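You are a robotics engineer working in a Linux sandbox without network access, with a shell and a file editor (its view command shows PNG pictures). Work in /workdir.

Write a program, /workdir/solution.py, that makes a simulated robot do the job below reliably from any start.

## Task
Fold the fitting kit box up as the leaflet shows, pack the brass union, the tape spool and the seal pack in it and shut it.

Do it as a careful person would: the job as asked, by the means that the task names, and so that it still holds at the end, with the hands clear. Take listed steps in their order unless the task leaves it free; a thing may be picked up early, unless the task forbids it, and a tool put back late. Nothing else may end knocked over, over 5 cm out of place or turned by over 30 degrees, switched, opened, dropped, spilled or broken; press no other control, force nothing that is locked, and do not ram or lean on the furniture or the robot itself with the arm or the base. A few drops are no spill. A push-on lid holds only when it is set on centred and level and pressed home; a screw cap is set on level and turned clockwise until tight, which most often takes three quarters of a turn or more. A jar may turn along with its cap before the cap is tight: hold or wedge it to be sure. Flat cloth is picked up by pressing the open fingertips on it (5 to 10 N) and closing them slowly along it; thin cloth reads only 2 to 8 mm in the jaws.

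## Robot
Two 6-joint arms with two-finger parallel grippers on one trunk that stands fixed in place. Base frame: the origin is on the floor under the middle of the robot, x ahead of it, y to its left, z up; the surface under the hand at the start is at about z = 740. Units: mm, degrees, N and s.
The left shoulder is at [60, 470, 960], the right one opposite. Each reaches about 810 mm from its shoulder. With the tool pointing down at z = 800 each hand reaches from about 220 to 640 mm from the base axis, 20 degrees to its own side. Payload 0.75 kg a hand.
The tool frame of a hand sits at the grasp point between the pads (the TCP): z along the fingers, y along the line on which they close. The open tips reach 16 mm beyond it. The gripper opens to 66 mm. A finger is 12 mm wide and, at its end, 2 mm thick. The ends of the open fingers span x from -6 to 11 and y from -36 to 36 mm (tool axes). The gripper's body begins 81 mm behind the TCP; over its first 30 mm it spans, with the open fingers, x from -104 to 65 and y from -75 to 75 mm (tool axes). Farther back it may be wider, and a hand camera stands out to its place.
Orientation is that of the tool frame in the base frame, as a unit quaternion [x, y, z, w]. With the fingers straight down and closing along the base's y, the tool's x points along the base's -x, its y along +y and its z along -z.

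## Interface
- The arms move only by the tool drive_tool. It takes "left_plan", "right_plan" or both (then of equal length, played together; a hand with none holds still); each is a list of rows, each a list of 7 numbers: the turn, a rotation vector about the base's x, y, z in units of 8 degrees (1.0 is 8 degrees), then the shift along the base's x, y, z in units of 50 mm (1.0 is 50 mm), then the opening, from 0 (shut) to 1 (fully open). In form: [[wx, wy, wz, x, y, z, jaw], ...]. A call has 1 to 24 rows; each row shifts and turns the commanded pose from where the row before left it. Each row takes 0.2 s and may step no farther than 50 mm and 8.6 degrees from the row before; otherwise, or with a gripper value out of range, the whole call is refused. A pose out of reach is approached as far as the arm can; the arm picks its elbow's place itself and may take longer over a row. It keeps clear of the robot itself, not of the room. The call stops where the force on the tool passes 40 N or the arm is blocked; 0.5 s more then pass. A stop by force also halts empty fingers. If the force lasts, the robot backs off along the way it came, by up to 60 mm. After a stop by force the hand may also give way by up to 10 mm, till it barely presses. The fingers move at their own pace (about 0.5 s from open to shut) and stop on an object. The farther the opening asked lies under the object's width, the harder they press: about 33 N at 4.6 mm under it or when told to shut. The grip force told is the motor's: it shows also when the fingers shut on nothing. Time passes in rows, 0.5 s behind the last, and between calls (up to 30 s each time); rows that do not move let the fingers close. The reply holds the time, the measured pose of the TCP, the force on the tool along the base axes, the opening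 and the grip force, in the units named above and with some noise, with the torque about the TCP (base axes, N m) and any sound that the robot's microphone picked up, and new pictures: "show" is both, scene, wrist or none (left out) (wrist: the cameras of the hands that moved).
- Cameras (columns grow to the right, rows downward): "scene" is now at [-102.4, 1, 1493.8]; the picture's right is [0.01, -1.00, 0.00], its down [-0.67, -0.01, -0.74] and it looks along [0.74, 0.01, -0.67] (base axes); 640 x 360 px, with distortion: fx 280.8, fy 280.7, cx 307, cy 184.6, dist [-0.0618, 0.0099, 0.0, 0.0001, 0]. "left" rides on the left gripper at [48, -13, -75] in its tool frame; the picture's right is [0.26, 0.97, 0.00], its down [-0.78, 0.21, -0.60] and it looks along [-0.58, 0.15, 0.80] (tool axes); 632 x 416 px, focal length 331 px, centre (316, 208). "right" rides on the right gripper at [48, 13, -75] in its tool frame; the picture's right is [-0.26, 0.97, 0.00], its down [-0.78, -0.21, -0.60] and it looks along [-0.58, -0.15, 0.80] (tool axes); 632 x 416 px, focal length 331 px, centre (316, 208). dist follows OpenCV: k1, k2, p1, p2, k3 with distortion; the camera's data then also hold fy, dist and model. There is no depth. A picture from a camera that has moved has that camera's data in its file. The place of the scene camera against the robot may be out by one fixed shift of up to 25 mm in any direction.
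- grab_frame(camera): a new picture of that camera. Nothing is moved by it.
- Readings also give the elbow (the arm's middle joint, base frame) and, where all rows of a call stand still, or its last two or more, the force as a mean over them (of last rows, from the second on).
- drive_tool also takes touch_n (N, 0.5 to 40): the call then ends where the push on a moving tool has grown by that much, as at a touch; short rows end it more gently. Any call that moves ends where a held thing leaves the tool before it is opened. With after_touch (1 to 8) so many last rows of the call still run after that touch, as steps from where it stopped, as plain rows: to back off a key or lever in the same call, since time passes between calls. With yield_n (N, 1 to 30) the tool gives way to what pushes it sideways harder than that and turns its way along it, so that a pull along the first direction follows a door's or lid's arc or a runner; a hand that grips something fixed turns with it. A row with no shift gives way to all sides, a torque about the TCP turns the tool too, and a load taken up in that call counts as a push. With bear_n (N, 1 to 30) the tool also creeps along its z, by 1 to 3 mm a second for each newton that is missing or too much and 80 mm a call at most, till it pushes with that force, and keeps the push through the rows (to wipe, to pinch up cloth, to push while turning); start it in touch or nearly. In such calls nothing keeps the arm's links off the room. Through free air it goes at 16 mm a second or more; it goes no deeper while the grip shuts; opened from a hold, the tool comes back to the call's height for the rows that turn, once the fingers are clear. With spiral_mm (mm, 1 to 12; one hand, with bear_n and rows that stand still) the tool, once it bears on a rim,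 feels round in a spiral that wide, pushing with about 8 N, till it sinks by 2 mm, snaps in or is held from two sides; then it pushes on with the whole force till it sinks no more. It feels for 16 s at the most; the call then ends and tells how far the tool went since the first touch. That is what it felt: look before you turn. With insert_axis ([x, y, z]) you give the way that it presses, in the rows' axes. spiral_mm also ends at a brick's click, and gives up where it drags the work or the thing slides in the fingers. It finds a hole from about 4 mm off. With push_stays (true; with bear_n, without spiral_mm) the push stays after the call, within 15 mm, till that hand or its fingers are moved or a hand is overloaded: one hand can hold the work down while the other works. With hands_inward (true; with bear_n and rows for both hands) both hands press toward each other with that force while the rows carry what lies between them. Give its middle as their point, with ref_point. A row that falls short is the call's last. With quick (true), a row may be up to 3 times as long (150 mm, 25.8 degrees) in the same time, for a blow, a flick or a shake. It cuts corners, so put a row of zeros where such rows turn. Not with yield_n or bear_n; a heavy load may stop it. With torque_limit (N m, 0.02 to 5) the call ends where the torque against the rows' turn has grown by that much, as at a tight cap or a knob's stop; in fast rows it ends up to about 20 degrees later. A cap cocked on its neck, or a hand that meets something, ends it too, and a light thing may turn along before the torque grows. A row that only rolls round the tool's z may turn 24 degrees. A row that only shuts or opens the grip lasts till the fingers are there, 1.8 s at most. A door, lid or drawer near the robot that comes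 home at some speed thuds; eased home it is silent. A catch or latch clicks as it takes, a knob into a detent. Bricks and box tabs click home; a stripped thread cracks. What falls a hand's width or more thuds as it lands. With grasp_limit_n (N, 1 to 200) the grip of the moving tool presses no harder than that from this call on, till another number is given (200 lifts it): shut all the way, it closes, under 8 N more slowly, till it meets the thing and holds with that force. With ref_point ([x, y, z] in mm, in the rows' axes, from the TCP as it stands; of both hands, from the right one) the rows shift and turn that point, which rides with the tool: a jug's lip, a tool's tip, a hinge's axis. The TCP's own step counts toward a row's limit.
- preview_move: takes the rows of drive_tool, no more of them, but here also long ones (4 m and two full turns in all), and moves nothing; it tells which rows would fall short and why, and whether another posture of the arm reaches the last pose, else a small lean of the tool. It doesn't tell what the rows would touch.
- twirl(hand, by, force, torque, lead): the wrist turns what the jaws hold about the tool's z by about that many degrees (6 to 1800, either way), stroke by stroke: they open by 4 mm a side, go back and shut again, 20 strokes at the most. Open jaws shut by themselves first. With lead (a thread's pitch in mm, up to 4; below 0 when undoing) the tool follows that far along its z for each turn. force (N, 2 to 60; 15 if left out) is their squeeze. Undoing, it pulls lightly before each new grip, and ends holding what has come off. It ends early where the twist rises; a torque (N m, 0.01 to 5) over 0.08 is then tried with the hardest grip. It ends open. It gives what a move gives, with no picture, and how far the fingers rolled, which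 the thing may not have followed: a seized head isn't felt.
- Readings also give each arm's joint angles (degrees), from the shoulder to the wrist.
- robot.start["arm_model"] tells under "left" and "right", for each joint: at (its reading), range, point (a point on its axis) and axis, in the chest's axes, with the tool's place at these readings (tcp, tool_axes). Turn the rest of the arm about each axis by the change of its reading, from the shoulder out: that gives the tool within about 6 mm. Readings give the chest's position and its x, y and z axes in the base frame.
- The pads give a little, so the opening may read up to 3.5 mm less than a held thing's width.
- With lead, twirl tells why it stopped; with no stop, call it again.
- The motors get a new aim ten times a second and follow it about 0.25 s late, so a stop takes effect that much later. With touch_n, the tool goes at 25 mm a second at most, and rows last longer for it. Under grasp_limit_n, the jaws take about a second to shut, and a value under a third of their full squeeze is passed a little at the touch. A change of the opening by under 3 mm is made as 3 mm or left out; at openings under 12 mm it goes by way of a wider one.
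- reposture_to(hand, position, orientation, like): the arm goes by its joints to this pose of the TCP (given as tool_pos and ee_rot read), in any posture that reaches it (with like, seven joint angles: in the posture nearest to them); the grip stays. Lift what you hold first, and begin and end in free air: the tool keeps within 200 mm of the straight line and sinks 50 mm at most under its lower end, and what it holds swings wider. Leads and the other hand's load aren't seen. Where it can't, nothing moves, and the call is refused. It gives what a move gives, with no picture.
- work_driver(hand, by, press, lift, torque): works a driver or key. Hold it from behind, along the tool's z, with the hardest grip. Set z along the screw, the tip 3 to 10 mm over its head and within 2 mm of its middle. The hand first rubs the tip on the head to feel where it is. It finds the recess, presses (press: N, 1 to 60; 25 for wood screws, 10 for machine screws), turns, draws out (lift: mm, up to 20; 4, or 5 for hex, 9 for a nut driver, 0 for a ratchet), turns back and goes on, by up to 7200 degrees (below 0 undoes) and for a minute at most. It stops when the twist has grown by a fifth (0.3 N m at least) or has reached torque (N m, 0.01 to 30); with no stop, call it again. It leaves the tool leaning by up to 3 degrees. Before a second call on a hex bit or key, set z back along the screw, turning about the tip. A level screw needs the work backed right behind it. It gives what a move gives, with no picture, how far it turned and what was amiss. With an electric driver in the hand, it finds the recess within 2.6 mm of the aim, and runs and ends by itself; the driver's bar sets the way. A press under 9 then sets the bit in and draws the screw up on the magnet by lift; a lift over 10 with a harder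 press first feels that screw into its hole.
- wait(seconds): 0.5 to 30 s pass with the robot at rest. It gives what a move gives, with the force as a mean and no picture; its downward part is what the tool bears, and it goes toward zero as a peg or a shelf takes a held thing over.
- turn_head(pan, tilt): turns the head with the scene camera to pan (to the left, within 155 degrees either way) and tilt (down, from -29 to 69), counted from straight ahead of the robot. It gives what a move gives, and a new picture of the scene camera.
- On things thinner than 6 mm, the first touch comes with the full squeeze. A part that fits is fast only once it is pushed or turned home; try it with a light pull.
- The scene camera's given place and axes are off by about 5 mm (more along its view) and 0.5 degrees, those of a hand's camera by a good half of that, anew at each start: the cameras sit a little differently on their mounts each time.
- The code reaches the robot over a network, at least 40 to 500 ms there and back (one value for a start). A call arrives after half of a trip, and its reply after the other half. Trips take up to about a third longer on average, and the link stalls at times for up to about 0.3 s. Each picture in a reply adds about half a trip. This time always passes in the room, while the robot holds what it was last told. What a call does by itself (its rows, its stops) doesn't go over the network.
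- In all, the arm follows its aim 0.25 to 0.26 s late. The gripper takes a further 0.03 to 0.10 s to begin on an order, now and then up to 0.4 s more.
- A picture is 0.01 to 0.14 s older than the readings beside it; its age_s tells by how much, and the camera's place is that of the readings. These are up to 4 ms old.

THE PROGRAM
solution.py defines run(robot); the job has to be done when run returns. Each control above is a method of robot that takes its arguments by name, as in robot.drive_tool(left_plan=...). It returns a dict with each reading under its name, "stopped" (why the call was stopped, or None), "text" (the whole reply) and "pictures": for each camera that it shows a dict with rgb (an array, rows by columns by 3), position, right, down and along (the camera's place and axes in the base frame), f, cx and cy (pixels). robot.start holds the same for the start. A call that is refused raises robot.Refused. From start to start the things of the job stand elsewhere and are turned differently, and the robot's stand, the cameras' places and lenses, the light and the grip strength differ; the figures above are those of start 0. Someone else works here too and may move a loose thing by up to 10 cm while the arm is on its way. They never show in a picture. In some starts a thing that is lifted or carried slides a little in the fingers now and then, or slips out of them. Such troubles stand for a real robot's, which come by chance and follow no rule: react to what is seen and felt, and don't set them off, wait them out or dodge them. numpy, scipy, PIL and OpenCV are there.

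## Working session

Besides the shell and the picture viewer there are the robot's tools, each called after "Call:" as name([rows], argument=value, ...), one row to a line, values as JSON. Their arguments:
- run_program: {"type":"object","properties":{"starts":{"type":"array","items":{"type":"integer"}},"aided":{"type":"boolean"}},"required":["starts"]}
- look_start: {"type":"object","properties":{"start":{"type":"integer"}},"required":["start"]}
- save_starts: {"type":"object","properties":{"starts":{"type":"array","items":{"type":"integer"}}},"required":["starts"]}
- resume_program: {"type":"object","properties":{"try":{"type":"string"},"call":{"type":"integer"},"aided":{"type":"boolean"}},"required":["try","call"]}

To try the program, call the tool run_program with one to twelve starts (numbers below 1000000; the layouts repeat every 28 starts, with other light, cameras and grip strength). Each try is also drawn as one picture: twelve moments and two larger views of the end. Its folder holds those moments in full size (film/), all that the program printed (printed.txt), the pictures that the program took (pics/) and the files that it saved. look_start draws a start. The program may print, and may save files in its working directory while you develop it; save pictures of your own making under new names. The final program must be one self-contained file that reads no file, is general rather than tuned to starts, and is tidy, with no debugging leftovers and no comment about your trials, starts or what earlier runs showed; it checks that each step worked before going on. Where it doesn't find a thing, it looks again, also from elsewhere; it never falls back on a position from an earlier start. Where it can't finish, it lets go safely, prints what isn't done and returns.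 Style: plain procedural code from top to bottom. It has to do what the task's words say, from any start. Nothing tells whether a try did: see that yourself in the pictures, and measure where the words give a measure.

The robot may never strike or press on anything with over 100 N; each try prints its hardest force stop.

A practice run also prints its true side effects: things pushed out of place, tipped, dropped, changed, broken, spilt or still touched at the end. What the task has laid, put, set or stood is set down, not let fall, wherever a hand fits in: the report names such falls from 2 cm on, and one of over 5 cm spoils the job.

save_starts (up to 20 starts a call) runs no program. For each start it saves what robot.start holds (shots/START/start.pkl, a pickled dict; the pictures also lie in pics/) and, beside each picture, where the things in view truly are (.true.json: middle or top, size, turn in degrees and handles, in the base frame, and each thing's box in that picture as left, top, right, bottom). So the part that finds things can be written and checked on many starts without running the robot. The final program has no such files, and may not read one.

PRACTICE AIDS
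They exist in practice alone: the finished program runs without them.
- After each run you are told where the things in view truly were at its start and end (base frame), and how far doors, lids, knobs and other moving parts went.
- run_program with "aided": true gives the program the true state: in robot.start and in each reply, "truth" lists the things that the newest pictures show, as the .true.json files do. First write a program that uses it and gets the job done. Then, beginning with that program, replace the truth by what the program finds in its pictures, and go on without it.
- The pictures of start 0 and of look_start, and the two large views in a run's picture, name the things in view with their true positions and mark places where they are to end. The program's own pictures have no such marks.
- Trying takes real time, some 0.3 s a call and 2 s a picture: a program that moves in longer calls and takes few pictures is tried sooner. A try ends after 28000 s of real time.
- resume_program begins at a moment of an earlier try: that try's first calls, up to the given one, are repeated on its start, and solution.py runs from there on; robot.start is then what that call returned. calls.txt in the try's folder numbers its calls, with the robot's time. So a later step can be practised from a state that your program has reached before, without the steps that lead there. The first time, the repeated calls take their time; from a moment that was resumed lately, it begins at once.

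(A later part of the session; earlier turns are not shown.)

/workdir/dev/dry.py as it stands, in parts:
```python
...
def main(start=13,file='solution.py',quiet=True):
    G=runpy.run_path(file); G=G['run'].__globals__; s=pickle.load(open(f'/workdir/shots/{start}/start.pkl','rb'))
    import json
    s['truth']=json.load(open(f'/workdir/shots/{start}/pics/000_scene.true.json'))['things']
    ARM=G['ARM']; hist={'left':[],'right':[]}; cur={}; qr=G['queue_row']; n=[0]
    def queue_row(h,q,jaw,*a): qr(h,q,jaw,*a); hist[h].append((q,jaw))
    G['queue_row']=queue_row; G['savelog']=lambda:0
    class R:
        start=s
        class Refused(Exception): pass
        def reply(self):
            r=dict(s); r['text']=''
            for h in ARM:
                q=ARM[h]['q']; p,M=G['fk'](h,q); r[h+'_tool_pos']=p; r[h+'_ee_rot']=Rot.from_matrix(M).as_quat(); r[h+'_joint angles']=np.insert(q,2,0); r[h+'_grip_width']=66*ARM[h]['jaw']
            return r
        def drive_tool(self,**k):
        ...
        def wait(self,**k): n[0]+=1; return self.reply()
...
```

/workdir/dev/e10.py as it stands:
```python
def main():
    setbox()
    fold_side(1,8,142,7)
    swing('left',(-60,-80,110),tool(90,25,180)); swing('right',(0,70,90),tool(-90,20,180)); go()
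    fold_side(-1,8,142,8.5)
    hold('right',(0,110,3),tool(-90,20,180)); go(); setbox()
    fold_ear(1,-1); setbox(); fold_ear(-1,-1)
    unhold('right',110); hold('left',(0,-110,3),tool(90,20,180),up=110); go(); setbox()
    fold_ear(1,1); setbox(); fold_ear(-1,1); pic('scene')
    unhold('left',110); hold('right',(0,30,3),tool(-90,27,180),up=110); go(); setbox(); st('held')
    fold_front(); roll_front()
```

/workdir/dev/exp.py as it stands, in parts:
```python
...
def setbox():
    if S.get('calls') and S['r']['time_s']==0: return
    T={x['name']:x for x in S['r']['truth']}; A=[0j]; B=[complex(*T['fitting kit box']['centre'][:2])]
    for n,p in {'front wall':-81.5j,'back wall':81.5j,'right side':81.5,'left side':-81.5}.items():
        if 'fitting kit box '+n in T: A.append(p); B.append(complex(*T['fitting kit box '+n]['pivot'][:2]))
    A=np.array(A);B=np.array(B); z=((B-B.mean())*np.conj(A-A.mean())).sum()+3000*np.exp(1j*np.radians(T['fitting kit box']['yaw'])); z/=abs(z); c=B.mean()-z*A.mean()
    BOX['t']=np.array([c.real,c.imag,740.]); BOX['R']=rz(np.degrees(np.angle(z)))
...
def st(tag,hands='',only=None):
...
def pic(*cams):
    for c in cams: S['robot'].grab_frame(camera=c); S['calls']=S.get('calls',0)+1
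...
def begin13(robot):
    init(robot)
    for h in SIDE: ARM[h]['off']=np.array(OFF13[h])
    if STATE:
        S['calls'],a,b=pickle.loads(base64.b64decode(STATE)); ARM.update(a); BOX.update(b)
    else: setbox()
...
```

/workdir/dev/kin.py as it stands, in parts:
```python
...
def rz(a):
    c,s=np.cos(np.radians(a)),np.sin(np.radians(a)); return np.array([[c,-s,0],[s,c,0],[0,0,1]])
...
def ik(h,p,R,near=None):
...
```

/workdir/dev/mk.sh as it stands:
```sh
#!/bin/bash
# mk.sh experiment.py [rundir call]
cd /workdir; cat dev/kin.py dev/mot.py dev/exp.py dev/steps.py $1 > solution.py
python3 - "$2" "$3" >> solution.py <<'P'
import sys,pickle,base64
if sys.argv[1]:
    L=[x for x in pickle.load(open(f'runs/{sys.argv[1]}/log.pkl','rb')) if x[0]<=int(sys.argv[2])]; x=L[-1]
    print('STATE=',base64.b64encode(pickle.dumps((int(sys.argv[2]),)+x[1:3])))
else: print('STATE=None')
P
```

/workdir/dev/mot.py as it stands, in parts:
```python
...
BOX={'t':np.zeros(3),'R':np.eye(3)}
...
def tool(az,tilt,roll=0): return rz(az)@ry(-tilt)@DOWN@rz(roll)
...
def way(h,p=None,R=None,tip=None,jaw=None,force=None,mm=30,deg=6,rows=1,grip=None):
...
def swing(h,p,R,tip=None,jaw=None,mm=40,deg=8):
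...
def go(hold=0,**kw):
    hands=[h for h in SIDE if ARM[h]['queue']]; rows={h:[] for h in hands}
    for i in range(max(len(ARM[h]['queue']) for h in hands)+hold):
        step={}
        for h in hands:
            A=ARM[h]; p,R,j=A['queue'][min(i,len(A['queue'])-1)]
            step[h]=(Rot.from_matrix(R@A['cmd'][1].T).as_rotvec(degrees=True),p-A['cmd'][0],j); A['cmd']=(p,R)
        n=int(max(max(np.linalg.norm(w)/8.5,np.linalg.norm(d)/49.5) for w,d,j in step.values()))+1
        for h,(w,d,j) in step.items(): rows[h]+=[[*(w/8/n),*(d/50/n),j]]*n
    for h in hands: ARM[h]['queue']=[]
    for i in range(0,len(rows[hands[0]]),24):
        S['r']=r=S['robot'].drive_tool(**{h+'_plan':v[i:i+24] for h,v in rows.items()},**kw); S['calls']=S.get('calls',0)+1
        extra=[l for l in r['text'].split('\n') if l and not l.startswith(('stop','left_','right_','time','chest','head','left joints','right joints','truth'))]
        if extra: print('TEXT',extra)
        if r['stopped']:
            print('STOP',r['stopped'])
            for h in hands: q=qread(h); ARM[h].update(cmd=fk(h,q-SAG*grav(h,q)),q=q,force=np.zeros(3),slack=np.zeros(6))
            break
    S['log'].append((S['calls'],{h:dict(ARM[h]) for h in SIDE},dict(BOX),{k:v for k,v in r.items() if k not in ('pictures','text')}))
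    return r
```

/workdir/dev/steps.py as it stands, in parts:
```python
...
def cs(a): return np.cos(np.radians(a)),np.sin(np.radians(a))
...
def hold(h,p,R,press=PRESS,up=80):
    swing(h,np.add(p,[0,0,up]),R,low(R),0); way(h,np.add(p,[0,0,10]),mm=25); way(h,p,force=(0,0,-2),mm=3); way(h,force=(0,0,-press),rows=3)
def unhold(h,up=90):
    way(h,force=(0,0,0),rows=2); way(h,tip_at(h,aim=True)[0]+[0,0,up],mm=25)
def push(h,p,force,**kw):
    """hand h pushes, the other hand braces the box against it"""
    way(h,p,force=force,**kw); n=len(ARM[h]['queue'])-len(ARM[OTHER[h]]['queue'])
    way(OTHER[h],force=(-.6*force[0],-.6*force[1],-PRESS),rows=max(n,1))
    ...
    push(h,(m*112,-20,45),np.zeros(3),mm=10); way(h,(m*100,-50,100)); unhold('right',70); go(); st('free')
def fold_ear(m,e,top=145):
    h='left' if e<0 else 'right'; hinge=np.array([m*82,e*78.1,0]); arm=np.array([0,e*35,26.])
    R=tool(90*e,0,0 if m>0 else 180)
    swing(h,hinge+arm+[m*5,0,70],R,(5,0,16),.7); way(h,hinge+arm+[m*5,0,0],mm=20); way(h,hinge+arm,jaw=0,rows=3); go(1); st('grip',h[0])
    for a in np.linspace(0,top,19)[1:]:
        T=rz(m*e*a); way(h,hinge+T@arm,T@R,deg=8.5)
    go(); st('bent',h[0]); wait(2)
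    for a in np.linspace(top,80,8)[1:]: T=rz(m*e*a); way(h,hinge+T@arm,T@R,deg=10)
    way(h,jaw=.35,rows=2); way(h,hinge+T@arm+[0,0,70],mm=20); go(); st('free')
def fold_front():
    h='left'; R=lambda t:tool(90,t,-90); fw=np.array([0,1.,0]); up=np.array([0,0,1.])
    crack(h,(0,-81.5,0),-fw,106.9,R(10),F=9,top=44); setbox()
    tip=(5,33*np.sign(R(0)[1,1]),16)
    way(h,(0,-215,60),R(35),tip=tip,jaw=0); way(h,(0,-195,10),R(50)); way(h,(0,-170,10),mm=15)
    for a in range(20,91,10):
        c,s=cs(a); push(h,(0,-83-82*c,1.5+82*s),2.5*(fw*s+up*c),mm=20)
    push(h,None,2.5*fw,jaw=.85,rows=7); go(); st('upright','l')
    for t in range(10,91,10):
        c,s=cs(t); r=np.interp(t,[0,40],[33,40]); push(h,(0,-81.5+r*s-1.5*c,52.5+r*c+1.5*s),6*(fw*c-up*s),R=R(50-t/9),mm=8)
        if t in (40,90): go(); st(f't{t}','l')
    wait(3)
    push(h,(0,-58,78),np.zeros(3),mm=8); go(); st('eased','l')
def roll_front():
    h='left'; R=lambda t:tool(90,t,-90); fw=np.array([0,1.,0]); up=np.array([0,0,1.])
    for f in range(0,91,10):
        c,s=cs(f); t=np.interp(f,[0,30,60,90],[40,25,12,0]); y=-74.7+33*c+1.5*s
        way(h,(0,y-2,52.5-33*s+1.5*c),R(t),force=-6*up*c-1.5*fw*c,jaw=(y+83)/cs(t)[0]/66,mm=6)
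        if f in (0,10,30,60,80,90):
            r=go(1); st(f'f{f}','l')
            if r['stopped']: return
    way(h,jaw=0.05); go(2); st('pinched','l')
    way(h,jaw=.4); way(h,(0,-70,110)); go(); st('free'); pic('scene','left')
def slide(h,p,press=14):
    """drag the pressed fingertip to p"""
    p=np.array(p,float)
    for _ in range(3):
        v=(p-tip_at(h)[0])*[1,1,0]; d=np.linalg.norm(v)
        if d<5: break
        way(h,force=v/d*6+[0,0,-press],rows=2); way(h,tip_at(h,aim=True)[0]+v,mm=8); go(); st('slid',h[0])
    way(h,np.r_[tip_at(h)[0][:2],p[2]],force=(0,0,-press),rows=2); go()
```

Call:
resume_program(try="029_start13", call=66, aided=true)

```text
start 13: the program ran to its end; ended at 237 s after 10 calls; force stops 0; side effects: kit box is still touched; kit box front is still touched; kit box inner is still touched; picture: runs/030_start13/film.png
truly, at the start (base frame, mm): fitting kit box middle [434.0, 18.0, 741.0], turned -168.0 degrees; brass union middle [547.0, 306.0, 752.0], turned -64.0 degrees; fitting kit box inside top [435.0, 16.0, 743.0], turned -168.0 degrees; tape spool middle [466.0, 386.0, 749.0], turned 74.0 degrees; seal pack middle [347.0, -353.0, 751.0], turned 55.0 degrees; fitting kit box right back ear middle [351.0, -109.0, 741.0], turned to 0.0 degrees (shut 90.0, open 0.0); fitting kit box right front ear middle [308.0, 101.0, 741.0], turned to -0.0 degrees (shut 90.0, open 0.0); fitting kit box right lid wing middle [383.0, -210.0, 741.0], turned to 0.0 degrees (shut 90.0, open 0.0); fitting kit box inner wall middle [401.0, 179.0, 741.0], turned to -0.0 degrees (shut 90.0, open 0.0); fitting kit box wall top middle [407.0, 151.0, 741.0], turned to -0.0 degrees (shut 90.0, open 0.0); fitting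 kit box right side middle [329.0, -4.0, 741.0], turned to -0.0 degrees (shut 90.0, open 0.0); fitting kit box front wall middle [412.0, 123.0, 741.0], turned to -0.0 degrees (shut 90.0, open 0.0); fitting kit box back wall middle [456.0, -87.0, 741.0], turned to -0.0 degrees (shut 90.0, open 0.0); fitting kit box lid middle [477.0, -187.0, 741.0], turned to 0.0 degrees (shut 90.0, open 0.0); fitting kit box left front ear middle [517.0, 145.0, 741.0], turned to -0.0 degrees (shut 90.0, open 0.0); fitting kit box lid flap middle [497.0, -283.0, 741.0], turned to 0.0 degrees (shut 90.0, open 0.0)
truly, at the end (base frame, mm): fitting kit box middle [390.0, 35.0, 742.0], turned -176.0 degrees; brass union middle [547.0, 306.0, 752.0], turned -64.0 degrees; fitting kit box inside top [390.0, 33.0, 743.0], turned -176.0 degrees; tape spool middle [466.0, 386.0, 749.0], turned 74.0 degrees; seal pack middle [340.0, -361.0, 751.0], turned 58.0 degrees; fitting kit box inner wall middle [385.0, 100.0, 777.0], turned to 105.1 degrees (shut 90.0, open 0.0); fitting kit box wall top middle [384.0, 116.0, 795.0], turned to 42.9 degrees (shut 90.0, open 0.0); fitting kit box back wall middle [397.0, -72.0, 742.0], turned to -0.3 degrees (shut 90.0, open 0.0); fitting kit box right back ear middle [341.0, -52.0, 768.0], turned to 80.4 degrees (shut 90.0, open 0.0); fitting kit box left back ear middle [450.0, -44.0, 768.0], turned to 80.3 degrees (shut 90.0, open 0.0); fitting kit box right side middle [307.0, 29.0, 767.0], turned to 87.7 degrees (shut 90.0, open 0.0); fitting kit box left side middle [472.0, 41.0, 767.0], turned to 87.6 degrees (shut 90.0, open 0.0); fitting kit box lid middle [404.0, -174.0, 742.0], turned to 0.2 degrees (shut 90.0, open 0.0); fitting kit box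 right lid wing middle [308.0, -184.0, 742.0], turned to 0.2 degrees (shut 90.0, open 0.0); fitting kit box left lid wing middle [501.0, -170.0, 742.0], turned to 0.2 degrees (shut 90.0, open 0.0); fitting kit box lid flap middle [411.0, -271.0, 742.0], turned to 0.0 degrees (shut 90.0, open 0.0)
truly, parts that move: fitting kit box right back ear turns from 90 (shut) to 0 (open) degrees: 0 at the start, -14.1 to 145 on the way, 80.4 at the end; fitting kit box right front ear turns from 90 (shut) to 0 (open) degrees: -0 at the start, -14.2 to 145.4 on the way, 89.4 at the end; fitting kit box right lid wing turns from 90 (shut) to 0 (open) degrees: 0 at the start, 0 to 0.2 on the way, 0.2 at the end; fitting kit box inner wall turns from 90 (shut) to 0 (open) degrees: -0 at the start, -0 to 120.7 on the way, 105.1 at the end; fitting kit box wall top turns from 90 (shut) to 0 (open) degrees: -0 at the start, -0 to 59.9 on the way, 42.9 at the end; fitting kit box right side turns from 90 (shut) to 0 (open) degrees: -0 at the start, -0 to 141.4 on the way, 87.7 at the end; fitting kit box front wall turns from 90 (shut) to 0 (open) degrees: -0 at the start, -0.1 to 92.8 on the way, 87.8 at the end; fitting kit box back wall turns from 90 (shut) to 0 (open) degrees: -0 at the start, -0.7 to 0.4 on the way, -0.3 at the end
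#67 f60 l:[ 0.2 -57.2 24.1] e[0 -0 -1] r[-0 -0 0] F[5 -6 6] g27 iw=100 fw=89 wt=51 lfe=89 rfe=89 rbe=82 lbe=81 rs=86 ls=86
#68 f70 l:[ 0.2 -62.5 21. ] e[0 -1 -1] r[-0 0 0] F[4 -6 6] g20 iw=109 fw=89 rs=87 ls=87
STOP stopped in row 2 (left hand): the held thing left the tool; the commanded pose is now the measured one
#69 f80 l:[ 1.3 -67.5 18.6] e[0 0 0] r[0 0 0] F[0 -0 0] g14 iw=120 fw=90 wt=50
STOP stopped in row 2 (left hand): the held thing left the tool; the commanded pose is now the measured one
#70 f90 l:[ 0.8 -73.3 17.5] e[0 0 0] r[0 0 0] F[0 -2 1] g14 box[-0 -2 2] -0 t0 iw=118 wt=54 rs=88 ls=88
#71 pinched l:[ -0.2 -75.1 17.2] e[-1 -2 -0] r[-0 0 0] F[7 -10 4] g9 iw=121 wt=58
#72 down l:[ -0.4 -74.3 14.3] e[-0 2 0] r[0 0 0] F[-1 1 10] g9 box[-2 2 2] -0 t0 iw=120 wt=60
#73 down l:[ 1.9 -77.4 2.5] e[2 -1 -6] r[-0 -0 -0] F[-0 1 14] g9
#74 open l:[ 2. -76.7 3.4] e[2 -1 -5] r[-0 -0 -0] F[-6 10 -0] g13 box[-1 -7 2] -0 t0 iw=118 wt=56
#75 open l:[ 2.4 -76.6 4.3] e[2 -1 -4] r[-0 -0 0] F[-6 10 -5] g32 box[-1 -26 2] -0 t0 iw=105 fw=88 wt=43 rbe=80
```

```bash
cd /workdir; sed -i 's/for h in hands: q=qread(h); ARM\[h\].update(cmd/for h in SIDE: q=qread(h); ARM[h].update(cmd/' dev/mot.py
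cat > dev/e11.py <<'E'
def main():
    h='left'; R=lambda t:tool(90,t,-90); fw=np.array([0,1.,0]); up=np.array([0,0,1.])
    push(h,(0,-68,64),-3*up,R=R(35),jaw=.45,mm=4); go(); st('at','lr')
    for F in (8,13,18):
        push(h,(0,-66,55),-F*up-fw,jaw=.35,rows=3); go(2); st(f'F{F}','lr')
    wait(3); st('waited')
    push(h,(0,-64,68),0*up,jaw=.5,mm=4); go(); st('eased','l')
    push(h,(0,-50,68),0*up,jaw=.8,mm=4)
    for f in range(0,91,10):
        c,s=cs(f); t=np.interp(f,[0,30,60,90],[40,25,12,0]); y=-74.7+33*c+1.5*s
        push(h,(0,y-1,52.5-33*s+1.5*c),-5*up*c,R=R(t),jaw=(y+83)/cs(t)[0]/66,mm=6)
        if f in (0,30,60,70,80,90): r=go(1); st(f'f{f}','lr' if r['stopped'] else 'l')
    push(h,None,0*up,jaw=0.05); go(2); st('pinched','l')
    push(h,None,0*up,jaw=.3,rows=3); go(1); st('open','l'); pic('left')
E
dev/mk.sh dev/e11.py 029_start13 62
```

```text
(no output)
```

Call:
resume_program(try="029_start13", call=62, aided=true)

```text
start 13: the program ran to its end; ended at 246 s after 15 calls; force stops 0; side effects: kit box is still touched; kit box inner is still touched; picture: runs/031_start13/film.png
truly, at the start (base frame, mm): fitting kit box middle [434.0, 18.0, 741.0], turned -168.0 degrees; brass union middle [547.0, 306.0, 752.0], turned -64.0 degrees; fitting kit box inside top [435.0, 16.0, 743.0], turned -168.0 degrees; tape spool middle [466.0, 386.0, 749.0], turned 74.0 degrees; seal pack middle [347.0, -353.0, 751.0], turned 55.0 degrees; fitting kit box right back ear middle [351.0, -109.0, 741.0], turned to 0.0 degrees (shut 90.0, open 0.0); fitting kit box right front ear middle [308.0, 101.0, 741.0], turned to -0.0 degrees (shut 90.0, open 0.0); fitting kit box right lid wing middle [383.0, -210.0, 741.0],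 turned to 0.0 degrees (shut 90.0, open 0.0); fitting kit box inner wall middle [401.0, 179.0, 741.0], turned to -0.0 degrees (shut 90.0, open 0.0); fitting kit box wall top middle [407.0, 151.0, 741.0], turned to -0.0 degrees (shut 90.0, open 0.0); fitting kit box right side middle [329.0, -4.0, 741.0], turned to -0.0 degrees (shut 90.0, open 0.0); fitting kit box front wall middle [412.0, 123.0, 741.0], turned to -0.0 degrees (shut 90.0, open 0.0); fitting kit box back wall middle [456.0, -87.0, 741.0], turned to -0.0 degrees (shut 90.0, open 0.0); fitting kit box lid middle [477.0, -187.0, 741.0], turned to 0.0 degrees (shut 90.0, open 0.0); fitting kit box left front ear middle [517.0, 145.0, 741.0], turned to -0.0 degrees (shut 90.0, open 0.0); fitting kit box lid flap middle [497.0, -283.0, 741.0], turned to 0.0 degrees (shut 90.0, open 0.0)
truly, at the end (base frame, mm): fitting kit box middle [392.0, 10.0, 741.0], turned -176.0 degrees; brass union middle [547.0, 306.0, 752.0], turned -64.0 degrees; fitting kit box inside top [392.0, 8.0, 743.0], turned -176.0 degrees; tape spool middle [466.0, 386.0, 749.0], turned 74.0 degrees; seal pack middle [340.0, -361.0, 751.0], turned 58.0 degrees; fitting kit box inner wall middle [386.0, 82.0, 772.0], turned to 120.4 degrees (shut 90.0, open 0.0); fitting kit box front wall middle [386.0, 91.0, 767.0], turned to 90.2 degrees (shut 90.0, open 0.0); fitting kit box wall top middle [386.0, 88.0, 795.0], turned to 51.0 degrees (shut 90.0, open 0.0); fitting kit box right back ear middle [343.0, -76.0, 768.0], turned to 81.6 degrees (shut 90.0, open 0.0); fitting kit box back wall middle [399.0, -97.0, 742.0], turned to 0.2 degrees (shut 90.0, open 0.0); fitting kit box left back ear middle [452.0, -69.0, 768.0], turned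 to 80.9 degrees (shut 90.0, open 0.0); fitting kit box right side middle [309.0, 4.0, 767.0], turned to 87.7 degrees (shut 90.0, open 0.0); fitting kit box left side middle [474.0, 16.0, 767.0], turned to 87.7 degrees (shut 90.0, open 0.0); fitting kit box lid middle [407.0, -199.0, 742.0], turned to -0.3 degrees (shut 90.0, open 0.0); fitting kit box right lid wing middle [311.0, -209.0, 742.0], turned to 0.2 degrees (shut 90.0, open 0.0); fitting kit box left lid wing middle [503.0, -195.0, 742.0], turned to 0.2 degrees (shut 90.0, open 0.0)
truly, parts that move: fitting kit box right back ear turns from 90 (shut) to 0 (open) degrees: 0 at the start, -14.1 to 145 on the way, 81.6 at the end; fitting kit box right front ear turns from 90 (shut) to 0 (open) degrees: -0 at the start, -14.2 to 145.4 on the way, 89.7 at the end; fitting kit box right lid wing turns from 90 (shut) to 0 (open) degrees: 0 at the start, 0 to 0.2 on the way, 0.2 at the end; fitting kit box inner wall turns from 90 (shut) to 0 (open) degrees: -0 at the start, -0 to 121 on the way, 120.4 at the end; fitting kit box wall top turns from 90 (shut) to 0 (open) degrees: -0 at the start, -0 to 59 on the way, 51 at the end; fitting kit box right side turns from 90 (shut) to 0 (open) degrees: -0 at the start, -0 to 141.4 on the way, 87.7 at the end; fitting kit box front wall turns from 90 (shut) to 0 (open) degrees: -0 at the start, -0.1 to 92.8 on the way, 90.2 at the end; fitting kit box back wall turns from 90 (shut) to 0 (open) degrees: -0 at the start, -0.7 to 0.4 on the way, 0.2 at the end
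#63 at l:[ -0.9 -67.9 64.9] e[-1 0 1] r[0 0 0] F[7 -6 5] g30 r:[-0. 33.4 5.2] e[-2 1 2] r[-0 1 1] F[2 5 29] g0 wt=42 iw=42 fw=78 lfe=88 rbe=82 rfe=88 lbe=81 rs=83 ls=83
#64 F8 l:[ -1. -66.3 53.9] e[-1 -0 -1] r[0 0 -0] F[5 -5 13] g24 r:[-0.1 33.3 5.2] e[-2 0 2] r[-0 1 1] F[6 6 27] g0 wt=51 iw=57 fw=86 lfe=92 rfe=90 ls=84
#65 F13 l:[ -1. -66.2 50.3] e[-1 -0 -5] r[-0 0 -0] F[1 1 11] g24 r:[-0. 33.2 5.2] e[-2 0 2] r[-0 1 1] F[5 6 28] g0 wt=53 fw=87 iw=67 lfe=89 rs=84
#66 F18 l:[ -1. -67. 47.] e[-1 -1 -8] r[-0 0 -0] F[-1 2 13] g24 r:[-0.1 33.1 5.2] e[-2 0 2] r[-0 1 1] F[5 6 27] g0 fw=88 iw=81 rs=85 ls=85
#67 waited wt=55 iw=91 rs=86 ls=86
#68 eased l:[ 1.6 -65.9 64.2] e[2 -2 -4] r[-0 -0 -0] F[-5 3 -7] g34 wt=34 iw=57 fw=77 lfe=87 rfe=88 rs=84 ls=83
#69 f0 l:[ -0. -44.8 50.1] e[-0 -2 -4] r[-0 -0 0] F[-3 2 6] g54 iw=73 wt=40 fw=78 lfe=91 rfe=88 ls=85
#70 f30 l:[ 0.4 -47.6 33.3] e[0 -1 -4] r[-0 -1 0] F[5 -6 4] g42 iw=86 fw=85 wt=46 lfe=89 rfe=89 rs=87 ls=87
#71 f60 l:[ 0.1 -57.7 23.7] e[0 0 -1] r[0 -0 -0] F[5 -6 2] g27 iw=100 fw=88 wt=52
#72 f70 l:[ 0.1 -62.6 20.7] e[0 0 -1] r[-0 0 0] F[5 -6 3] g21 iw=107 wt=53
#73 f80 l:[ 0.1 -68.5 19.8] e[0 -0 -1] r[0 0 0] F[4 -7 3] g14 iw=118 fw=90 wt=52
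STOP stopped in row 2 (left hand): the held thing left the tool; the commanded pose is now the measured one
#74 f90 l:[ 0.3 -74. 18.8] e[0 0 0] r[0 0 0] F[0 -1 1] g8 r:[ 0.2 32.2 5.7] e[0 0 0] r[0 0 0] F[3 3 2] g0 iw=121 wt=58 lfe=90 rfe=90
#75 pinched l:[ 0.2 -77.2 18.8] e[-0 -3 -0] r[-0 0 0] F[8 -12 4] g8 wt=59
#76 open l:[ 0.8 -70.2 19. ] e[0 4 0] r[0 0 -0] F[-8 11 -5] g21 wt=51
```

```bash
cd /workdir; cat > dev/e11.py <<'E'
def main():
    h='left'; m=1
    def at(a,F,rows=1):
        c,s=cs(a); push(h,(m*(81.5+38*c+1.5*s),-20,1.5+38*s-1.5*c),F*np.array([-m*s,0,c]),mm=8,rows=rows)
    def free(tag):
        at(110,2); at(80,0); at(65,0); go(); st(tag)
    def bend(F=6,a=140): at(90,1); at(115,3); at(135,4.5); at(a,F,2); go()
    free('first')
    for i in range(4): bend(); st('b'); free('cyc')
    bend(); wait(30); st('30'); free('after30')
    bend(); wait(30); wait(30); wait(30); st('90'); free('after90')
    bend(13,150); st('b','l'); free('quick')
    bend(13,152); st('b','l'); at(148,6,2); go(); st('less','l'); wait(6); st('w','l'); free('quick2')
E
dev/mk.sh dev/e11.py 029_start13 20
```

```text
(no output)
```

Call:
resume_program(try="029_start13", call=20, aided=true)

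```text
start 13: the program ran to its end; ended at 242 s after 23 calls; force stops 1, the hardest at 40 N; side effects: kit box is still touched; kit box right side is still touched; picture: runs/032_start13/film.png
truly, at the start (base frame, mm): fitting kit box middle [434.0, 18.0, 741.0], turned -168.0 degrees; brass union middle [547.0, 306.0, 752.0], turned -64.0 degrees; fitting kit box inside top [435.0, 16.0, 743.0], turned -168.0 degrees; tape spool middle [466.0, 386.0, 749.0], turned 74.0 degrees; seal pack middle [347.0, -353.0, 751.0], turned 55.0 degrees; fitting kit box right back ear middle [351.0, -109.0, 741.0], turned to 0.0 degrees (shut 90.0, open 0.0); fitting kit box right front ear middle [308.0, 101.0, 741.0], turned to -0.0 degrees (shut 90.0, open 0.0); fitting kit box right lid wing middle [383.0, -210.0, 741.0], turned to 0.0 degrees (shut 90.0, open 0.0); fitting kit box inner wall middle [401.0, 179.0, 741.0], turned to -0.0 degrees (shut 90.0, open 0.0); fitting kit box wall top middle [407.0, 151.0, 741.0], turned to -0.0 degrees (shut 90.0, open 0.0); fitting kit box right side middle [329.0, -4.0, 741.0], turned to -0.0 degrees (shut 90.0, open 0.0); fitting kit box front wall middle [412.0, 123.0, 741.0], turned to -0.0 degrees (shut 90.0, open 0.0); fitting kit box back wall middle [456.0, -87.0, 741.0], turned to -0.0 degrees (shut 90.0, open 0.0); fitting kit box lid middle [477.0, -187.0, 741.0], turned to 0.0 degrees (shut 90.0, open 0.0); fitting kit box left front ear middle [517.0, 145.0, 741.0], turned to -0.0 degrees (shut 90.0, open 0.0); fitting kit box lid flap middle [497.0, -283.0, 741.0], turned to 0.0 degrees (shut 90.0, open 0.0)
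truly, at the end (base frame, mm): fitting kit box middle [390.0, 5.0, 741.0], turned -176.0 degrees; fitting kit box inside top [391.0, 3.0, 743.0], turned -176.0 degrees; tape spool middle [466.0, 386.0, 749.0], turned 74.0 degrees; seal pack middle [340.0, -361.0, 751.0], turned 58.0 degrees; fitting kit box right side middle [295.0, -1.0, 763.0], turned to 57.4 degrees (shut 90.0, open 0.0); fitting kit box left side middle [497.0, 12.0, 742.0], turned to 0.5 degrees (shut 90.0, open 0.0); fitting kit box back wall middle [397.0, -102.0, 741.0], turned to 0.1 degrees (shut 90.0, open 0.0); fitting kit box left back ear middle [504.0, -95.0, 742.0], turned to 0.4 degrees (shut 90.0, open 0.0); fitting kit box right front ear middle [288.0, 106.0, 763.0], turned to -0.9 degrees (shut 90.0, open 0.0); fitting kit box front wall middle [384.0, 112.0, 742.0], turned to 0.2 degrees (shut 90.0, open 0.0); fitting kit box right back ear middle [302.0, -108.0, 763.0], turned to -0.9 degrees (shut 90.0, open 0.0); fitting kit box wall top middle [382.0, 141.0, 742.0], turned to 0.4 degrees (shut 90.0, open 0.0); fitting kit box left front ear middle [491.0, 119.0, 742.0], turned to 0.7 degrees (shut 90.0, open 0.0); fitting kit box inner wall middle [380.0, 169.0, 742.0], turned to -0.1 degrees (shut 90.0, open 0.0); fitting kit box lid middle [403.0, -204.0, 742.0], turned to -0.1 degrees (shut 90.0, open 0.0); fitting kit box left lid wing middle [500.0, -201.0, 742.0], turned to 0.1 degrees (shut 90.0, open 0.0)
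truly, parts that move: fitting kit box right back ear turns from 90 (shut) to 0 (open) degrees: 0 at the start, -6.1 to 0.3 on the way, -0.9 at the end; fitting kit box right front ear turns from 90 (shut) to 0 (open) degrees: -0 at the start, -6.1 to 0.8 on the way, -0.9 at the end; fitting kit box right lid wing turns from 90 (shut) to 0 (open) degrees: 0 at the start, 0 to 0.2 on the way, 0.2 at the end; fitting kit box inner wall turns from 90 (shut) to 0 (open) degrees: -0 at the start, -0.1 to -0 on the way, -0.1 at the end; fitting kit box wall top turns from 90 (shut) to 0 (open) degrees: -0 at the start, -0 to 0.9 on the way, 0.4 at the end; fitting kit box right side turns from 90 (shut) to 0 (open) degrees: -0 at the start, -0 to 138.3 on the way, 57.4 at the end; fitting kit box front wall turns from 90 (shut) to 0 (open) degrees: -0 at the start, -0 to 1.1 on the way, 0.2 at the end; fitting kit box back wall turns from 90 (shut) to 0 (open) degrees: -0 at the start, -0 to 0.2 on the way, 0.1 at the end
STOP stopped in row 19 (right hand): the force on the tool passed its limit at 40 N (the readings are from after the stop); the commanded pose is now the measured one
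#21 first box[-3 -4 1] -1 t0 rs=72 rfe=-1 rbe=-1 lfe=1
#22 b box[-3 -4 1] -1 t0
#23 cyc box[-3 -4 1] -1 t0 rs=59
#24 b box[-3 -4 1] -1 t0
#25 cyc box[-3 -4 1] -1 t0 rs=58
#26 b box[-3 -4 1] -1 t0
#27 cyc box[-3 -4 1] -1 t0
#28 b box[-3 -4 1] -1 t0
#29 cyc box[-3 -4 1] -1 t0 rs=57
#31 30 box[-2 -3 1] -1 t0
#32 after30 box[-2 -3 1] -1 t0
#36 90 box[-1 -3 1] 0 t0
#37 after90 box[-1 -3 1] 0 t0
#38 b l:[ 31.6 -37. 3.8] e[-18 -17 -18] r[-2 -0 2] F[6 -8 2] g66 box[-1 -3 1] 0 t0
#39 quick box[-1 -3 1] 0 t0
#40 b l:[ 33. -34.8 3.6] e[-16 -15 -17] r[-2 -1 1] F[6 -8 4] g66 box[-1 -3 1] 0 t0
#41 less l:[ 39.2 -30.4 10.6] e[-11 -10 -12] r[-1 -0 1] F[-7 9 -5] g66 box[-1 -3 1] 0 t0
#42 w l:[ 39.6 -30.7 11.2] e[-10 -11 -12] r[-1 -0 1] F[-5 8 -4] g66 box[-1 -3 1] 0 t0
#43 quick2 box[-1 -3 1] 0 t0
```

```bash
cd /workdir; sed -i "s/S\['calls'\],a,b=pickle.loads(base64.b64decode(STATE)); ARM.update(a); BOX.update(b)/S['calls'],a,b=pickle.loads(base64.b64decode(STATE)); ARM.update({h:dict(v,queue=[]) for h,v in a.items()}); BOX.update(b)/" dev/exp.py; dev/mk.sh dev/e11.py 029_start13 20; grep -n "queue=\[\]) for" solution.py | cut -c1-80
```

```text
139:        S['calls'],a,b=pickle.loads(base64.b64decode(STATE)); ARM.update({h:
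```

Call:
resume_program(try="029_start13", call=20, aided=true)

```text
start 13: the program ran to its end; ended at 240 s after 23 calls; force stops 0; side effects: kit box is still touched; picture: runs/033_start13/film.png
truly, at the start (base frame, mm): fitting kit box middle [434.0, 18.0, 741.0], turned -168.0 degrees; brass union middle [547.0, 306.0, 752.0], turned -64.0 degrees; fitting kit box inside top [435.0, 16.0, 743.0], turned -168.0 degrees; tape spool middle [466.0, 386.0, 749.0], turned 74.0 degrees; seal pack middle [347.0, -353.0, 751.0], turned 55.0 degrees; fitting kit box right back ear middle [351.0, -109.0, 741.0], turned to 0.0 degrees (shut 90.0, open 0.0); fitting kit box right front ear middle [308.0, 101.0, 741.0], turned to -0.0 degrees (shut 90.0, open 0.0); fitting kit box right lid wing middle [383.0, -210.0, 741.0], turned to 0.0 degrees (shut 90.0, open 0.0); fitting kit box inner wall middle [401.0, 179.0, 741.0], turned to -0.0 degrees (shut 90.0, open 0.0); fitting kit box wall top middle [407.0, 151.0, 741.0], turned to -0.0 degrees (shut 90.0, open 0.0); fitting kit box right side middle [329.0, -4.0, 741.0], turned to -0.0 degrees (shut 90.0, open 0.0); fitting kit box front wall middle [412.0, 123.0, 741.0], turned to -0.0 degrees (shut 90.0, open 0.0); fitting kit box back wall middle [456.0, -87.0, 741.0], turned to -0.0 degrees (shut 90.0, open 0.0); fitting kit box lid middle [477.0, -187.0, 741.0], turned to 0.0 degrees (shut 90.0, open 0.0); fitting kit box left front ear middle [517.0, 145.0, 741.0], turned to -0.0 degrees (shut 90.0, open 0.0); fitting kit box lid flap middle [497.0, -283.0, 741.0], turned to 0.0 degrees (shut 90.0, open 0.0)
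truly, at the end (base frame, mm): fitting kit box middle [391.0, 2.0, 741.0], turned -177.0 degrees; fitting kit box inside top [391.0, 0.0, 743.0], turned -177.0 degrees; tape spool middle [466.0, 386.0, 749.0], turned 74.0 degrees; seal pack middle [340.0, -361.0, 751.0], turned 58.0 degrees; fitting kit box right side middle [309.0, -3.0, 767.0], turned to 88.1 degrees (shut 90.0, open 0.0); fitting kit box left side middle [498.0, 7.0, 742.0], turned to 0.5 degrees (shut 90.0, open 0.0); fitting kit box right front ear middle [293.0, 102.0, 767.0], turned to -21.5 degrees (shut 90.0, open 0.0); fitting kit box left back ear middle [504.0, -99.0, 742.0], turned to 0.4 degrees (shut 90.0, open 0.0); fitting kit box back wall middle [397.0, -105.0, 742.0], turned to 0.2 degrees (shut 90.0, open 0.0); fitting kit box front wall middle [386.0, 109.0, 742.0], turned to 0.0 degrees (shut 90.0, open 0.0); fitting kit box right back ear middle [304.0, -108.0, 767.0], turned to -21.5 degrees (shut 90.0, open 0.0); fitting kit box wall top middle [384.0, 138.0, 742.0], turned to 0.4 degrees (shut 90.0, open 0.0); fitting kit box inner wall middle [382.0, 166.0, 742.0], turned to -0.0 degrees (shut 90.0, open 0.0); fitting kit box lid middle [403.0, -207.0, 742.0], turned to -0.2 degrees (shut 90.0, open 0.0); fitting kit box left lid wing middle [499.0, -205.0, 742.0], turned to 0.1 degrees (shut 90.0, open 0.0); fitting kit box right lid wing middle [306.0, -216.0, 742.0], turned to 0.2 degrees (shut 90.0, open 0.0)
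truly, parts that move: fitting kit box right back ear turns from 90 (shut) to 0 (open) degrees: 0 at the start, -46.7 to 0 on the way, -21.5 at the end; fitting kit box right front ear turns from 90 (shut) to 0 (open) degrees: -0 at the start, -46.7 to -0 on the way, -21.5 at the end; fitting kit box right lid wing turns from 90 (shut) to 0 (open) degrees: 0 at the start, 0 to 0.2 on the way, 0.2 at the end; fitting kit box inner wall turns from 90 (shut) to 0 (open) degrees: -0 at the start, -0 to -0 on the way, -0 at the end; fitting kit box wall top turns from 90 (shut) to 0 (open) degrees: -0 at the start, -0 to 0.5 on the way, 0.4 at the end; fitting kit box right side turns from 90 (shut) to 0 (open) degrees: -0 at the start, -0 to 150.6 on the way, 88.1 at the end; fitting kit box front wall turns from 90 (shut) to 0 (open) degrees: -0 at the start, -0 to -0 on the way, 0 at the end; fitting kit box back wall turns from 90 (shut) to 0 (open) degrees: -0 at the start, -0 to 0.2 on the way, 0.2 at the end
#21 first rs=72 rfe=-1 rbe=-1 lfe=1
#22 b rs=138 rfe=-5 rbe=-5
#23 cyc rs=76 rfe=-1 rbe=-1
#24 b rs=138 rfe=-6 rbe=-6
#25 cyc rs=78 rfe=-1 rbe=-1
#26 b rs=138 rfe=-6 rbe=-6
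#27 cyc rs=79 rfe=-1 rbe=-1
#28 b rs=139 rfe=-7 rbe=-7
#29 cyc rs=80 rfe=-1 rbe=-1
#31 30 box[-2 -0 1] -1 t0 rs=142 rfe=-16 rbe=-16
#32 after30 box[-2 -0 1] -1 t0 rs=85 rfe=-4 rbe=-4
#36 90 box[-2 -0 1] -1 t0 rs=143 rfe=-20 rbe=-20
#37 after90 box[-2 -0 1] -1 t0 rs=86 rfe=-9 rbe=-9
#38 b l:[ 51.9 -19.3 21.1] e[3 1 -1] r[-0 0 -1] F[14 -10 21] g66 box[-2 -0 1] -1 t0 rs=146 rfe=-24 rbe=-24
#39 quick box[-2 -0 1] -1 t0 rs=86 rfe=-14 rbe=-14
#40 b l:[ 51.6 -19.6 19.5] e[3 0 -1] r[-0 0 -1] F[14 -12 24] g66 box[-2 -0 1] -1 t0 rs=148 rfe=-30 rbe=-30
#41 less l:[ 51.1 -19.6 18.9] e[1 0 -4] r[-0 0 -0] F[-2 9 2] g66 box[-2 -0 1] -1 t0 rs=151 rfe=-47 rbe=-47
#42 w l:[ 51.8 -19.9 19.7] e[2 0 -3] r[-0 0 -0] F[-0 7 3] g66 box[-2 -0 1] -1 t0 rs=149 rfe=-40 rbe=-40
#43 quick2 box[-2 -0 1] -1 t0 rs=88 rfe=-22 rbe=-22
```

```bash
cd /workdir; python3 - <<'E'
s=open('dev/steps.py').read()
a=s.index("def fold_ear"); b=s.index("def fold_front")
s=s[:a]+'''def fold_ear(m,e,top=140,a0=-30):
    h='left' if e<0 else 'right'; hinge=np.array([m*81.5,e*78.1,0]); arm=np.array([0,e*35,28.])
    R=tool(90*e,0,0 if m>0 else 180); T=rz(m*e*a0)
    swing(h,hinge+T@arm+[0,0,65],T@R,(5,0,16),.9); way(h,hinge+T@arm,mm=20); way(h,jaw=0,rows=3); go(1); st('grip',h[0])
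    for a in np.linspace(a0,top,22)[1:]:
        T=rz(m*e*a); way(h,hinge+T@arm,T@R,deg=8.5)
    go(); st('bent',h[0]); wait(2)
    for a in np.linspace(top,80,8)[1:]: T=rz(m*e*a); way(h,hinge+T@arm,T@R,deg=10)
    way(h,jaw=.35,rows=2); way(h,hinge+T@arm+[0,0,70],mm=20); go(); st('free')
'''+s[b:]
a=s.index("def roll_front"); b=s.index("def slide")
s=s[:a]+'''def roll_front():
    h='left'; R=lambda t:tool(90,t,-90); fw=np.array([0,1.,0]); up=np.array([0,0,1.])
    for f in range(0,91,10):
        c,s=cs(f); t=np.interp(f,[0,30,60,90],[40,25,12,0]); y=-74.7+33*c+1.5*s
        push(h,(0,y-1,52.5-33*s+1.5*c),-5*up*c,R=R(t),jaw=(y+83)/cs(t)[0]/66,mm=6)
        if f in (0,30,60,70,80,90): go(1); st(f'f{f}','l')
    push(h,None,0*up,jaw=0.05); go(2); st('pinched','l')
    push(h,None,0*up,jaw=.4,rows=3); go(1); st('open','l'); pic('left')
'''+s[b:]
open('dev/steps.py','w').write(s)
E
sed -i 's/fold_side(1,8,142,7)/fold_side(1,8,150,11)/; s/fold_side(-1,8,142,8.5)/fold_side(-1,8,150,13)/' dev/e10.py; dev/mk.sh dev/e10.py 028_start13 13
```

```text
(no output)
```

Call:
resume_program(try="028_start13", call=13, aided=true)

```text
start 13: the program crashed; ended at 119 s after 21 calls; force stops 0; side effects: kit box back is still touched; kit box right front ear is still touched; picture: runs/034_start13/film.png
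truly, at the start (base frame, mm): fitting kit box middle [434.0, 18.0, 741.0], turned -168.0 degrees; brass union middle [547.0, 306.0, 752.0], turned -64.0 degrees; fitting kit box inside top [435.0, 16.0, 743.0], turned -168.0 degrees; tape spool middle [466.0, 386.0, 749.0], turned 74.0 degrees; seal pack middle [347.0, -353.0, 751.0], turned 55.0 degrees; fitting kit box right back ear middle [351.0, -109.0, 741.0], turned to 0.0 degrees (shut 90.0, open 0.0); fitting kit box right front ear middle [308.0, 101.0, 741.0], turned to -0.0 degrees (shut 90.0, open 0.0); fitting kit box right lid wing middle [383.0, -210.0, 741.0], turned to 0.0 degrees (shut 90.0, open 0.0); fitting kit box inner wall middle [401.0, 179.0, 741.0], turned to -0.0 degrees (shut 90.0, open 0.0); fitting kit box wall top middle [407.0, 151.0, 741.0], turned to -0.0 degrees (shut 90.0, open 0.0); fitting kit box right side middle [329.0, -4.0, 741.0], turned to -0.0 degrees (shut 90.0, open 0.0); fitting kit box front wall middle [412.0, 123.0, 741.0], turned to -0.0 degrees (shut 90.0, open 0.0); fitting kit box back wall middle [456.0, -87.0, 741.0], turned to -0.0 degrees (shut 90.0, open 0.0); fitting kit box lid middle [477.0, -187.0, 741.0], turned to 0.0 degrees (shut 90.0, open 0.0); fitting kit box left front ear middle [517.0, 145.0, 741.0], turned to -0.0 degrees (shut 90.0, open 0.0); fitting kit box lid flap middle [497.0, -283.0, 741.0], turned to 0.0 degrees (shut 90.0, open 0.0)
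truly, at the end (base frame, mm): fitting kit box middle [393.0, 13.0, 741.0], turned -173.0 degrees; brass union middle [547.0, 306.0, 752.0], turned -64.0 degrees; fitting kit box inside top [393.0, 11.0, 743.0], turned -173.0 degrees; tape spool middle [466.0, 386.0, 749.0], turned 74.0 degrees; seal pack middle [347.0, -353.0, 751.0], turned 55.0 degrees; fitting kit box right front ear middle [285.0, 104.0, 767.0], turned to -29.1 degrees (shut 90.0, open 0.0); fitting kit box back wall middle [406.0, -93.0, 741.0], turned to -0.0 degrees (shut 90.0, open 0.0); fitting kit box lid middle [419.0, -195.0, 742.0], turned to 0.6 degrees (shut 90.0, open 0.0); fitting kit box right back ear middle [310.0, -100.0, 767.0], turned to -33.4 degrees (shut 90.0, open 0.0); fitting kit box left back ear middle [501.0, -77.0, 767.0], turned to -30.1 degrees (shut 90.0, open 0.0); fitting kit box front wall middle [380.0, 120.0, 742.0], turned to 0.0 degrees (shut 90.0, open 0.0); fitting kit box right side middle [312.0, 3.0, 767.0], turned to 90.8 degrees (shut 90.0, open 0.0); fitting kit box inner wall middle [373.0, 176.0, 742.0], turned to -0.0 degrees (shut 90.0, open 0.0); fitting kit box right lid wing middle [323.0, -210.0, 742.0], turned to 0.2 degrees (shut 90.0, open 0.0); fitting kit box left lid wing middle [515.0, -186.0, 742.0], turned to 0.2 degrees (shut 90.0, open 0.0); fitting kit box left side middle [474.0, 23.0, 767.0], turned to 90.4 degrees (shut 90.0, open 0.0)
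truly, parts that move: fitting kit box right back ear turns from 90 (shut) to 0 (open) degrees: 0 at the start, -64.7 to 0.3 on the way, -33.4 at the end; fitting kit box right front ear turns from 90 (shut) to 0 (open) degrees: -0 at the start, -64.7 to 0.1 on the way, -29.1 at the end; fitting kit box right lid wing turns from 90 (shut) to 0 (open) degrees: 0 at the start, 0 to 0.2 on the way, 0.2 at the end; fitting kit box inner wall turns from 90 (shut) to 0 (open) degrees: -0 at the start, -0 to -0 on the way, -0 at the end; fitting kit box wall top turns from 90 (shut) to 0 (open) degrees: -0 at the start, -0 to 0.9 on the way, 0.8 at the end; fitting kit box right side turns from 90 (shut) to 0 (open) degrees: -0 at the start, -0 to 156.7 on the way, 90.8 at the end; fitting kit box front wall turns from 90 (shut) to 0 (open) degrees: -0 at the start, -0 to 0.1 on the way, 0 at the end; fitting kit box back wall turns from 90 (shut) to 0 (open) degrees: -0 at the start, -0 to 0.3 on the way, -0 at the end
#16 cracked l:[126.5 -21.3 23. ] e[-0 -1 -1] r[-0 0 -0] F[16 -4 -5] g66 rs=26 wt=1
#17 let go rs=8
#18 45 l:[122.8 -19.1 23.1] e[4 1 -3] r[-0 0 -1] F[10 -0 -5] g66 rs=35
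#19 over l:[ 51.2 -17.7 24.4] e[2 2 3] r[0 0 -1] F[11 -11 20] g66 rs=144 rfe=-18 rbe=-18
#20 waited rs=157 rfe=-65 rbe=-65
#21 free rs=92 rfe=-33 rbe=-33
#25 cracked l:[-126.2 -19.1 24.1] e[0 1 0] r[-0 -1 0] F[-21 5 -5] g66 ls=27
#26 let go ls=8
#27 45 l:[-120. -18.7 26.5] e[-1 1 0] r[0 0 0] F[-17 8 -3] g66 ls=40
#28 over l:[-52.5 -18.2 25.9] e[-3 2 4] r[0 0 -0] F[-10 3 16] g66 ls=141 lfe=-11 lbe=-11
#29 waited ls=155 lfe=-59 lbe=-58
#30 free ls=90 lfe=-30 lbe=-30
#34 grip l:[ 98.5 -108.2 26.1] e[-1 0 -2] r[-0 0 -0] F[-1 2 4] g2 rfe=-29 rs=91
Traceback (most recent call last):
  File "solution.py", line 146, in run
    try: main()
         ~~~~^^
  File "solution.py", line 244, in main
    fold_ear(1,-1); setbox(); fold_ear(-1,-1)
    ~~~~~~~~^^^^^^
  File "solution.py", line 205, in fold_ear
    T=rz(m*e*a); way(h,hinge+T@arm,T@R,deg=8.5)
                 ~~~^^^^^^^^^^^^^^^^^^^^^^^^^^^
  File "solution.py", line 75, in way
    if q is None or (q<LIM[:,0]).any() or (q>LIM[:,1]).any() or abs(q-A['off']-A['q']).max()>60: raise ValueError(f'{h} out of reach {p0+(p-p0)*t} {q} {A["q"]}')
                                                                                                 ^^^^^^^^^^^^^^^^^^^^^^^^^^^^^^^^^^^^^^^^^^^^^^^^^^^^^^^^^^^^^^^^
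ValueError: left out of reach [  94.6 -110.6   28. ] [ 57.8  29.9 103.7   0.   46.5 176.7] [  58.4   29.8  103.7    0.4   46.4 -170.1]
```

```bash
cd /workdir; python3 - <<'E'
s=open('dev/steps.py').read()
s=s.replace("R=tool(90*e,0,0 if m>0 else 180); T=rz(m*e*a0)","R=min((tool(90*e,0,r) for r in (0,180)),key=lambda R:abs(ik(h,BOX['t']+BOX['R']@hinge+[0,0,40],BOX['R']@rz(m*e*(a0+top)/2)@R)[5])); T=rz(m*e*a0)")
open('dev/steps.py','w').write(s)
E
cat > dev/e11.py <<'E'
def main():
    setbox()
    hold('right',(0,110,3),tool(-90,20,180)); go(); setbox()
    fold_ear(1,-1); setbox(); fold_ear(-1,-1)
    unhold('right',110); hold('left',(0,-110,3),tool(90,20,180),up=110); go(); setbox()
    fold_ear(1,1); setbox(); fold_ear(-1,1); pic('scene')
    unhold('left',110); hold('right',(0,30,3),tool(-90,27,180),up=110); go(); setbox(); st('held')
    fold_front(); roll_front()
E
dev/mk.sh dev/e11.py 034_start13 30; python3 - <<'E'
import re
s=open('/workdir/dev/dry.py').read()
s=s.replace("G['savelog']=lambda:0","G['savelog']=lambda:0\n    if G.get('STATE'): G['setbox']=lambda:0")
open('/workdir/dev/dry.py','w').write(s)
E
python3 dev/dry.py
```

```text
dry ok 42 callscall 17 hands 90@20 low 54 platform 119 reach 595 q1 63 q4 29
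call 37 hands 25@0 low 49 platform 141 reach 497 q1 48 q4 40
call 38 hands 19@0 low 49 platform 141 reach 497 q1 48 q4 40
call 39 hands 14@0 low 49 platform 142 reach 502 q1 48 q4 40
call 40 hands 11@0 low 49 platform 142 reach 505 q1 48 q4 40
call 41 hands 14@0 low 49 platform 141 reach 502 q1 48 q4 40
```

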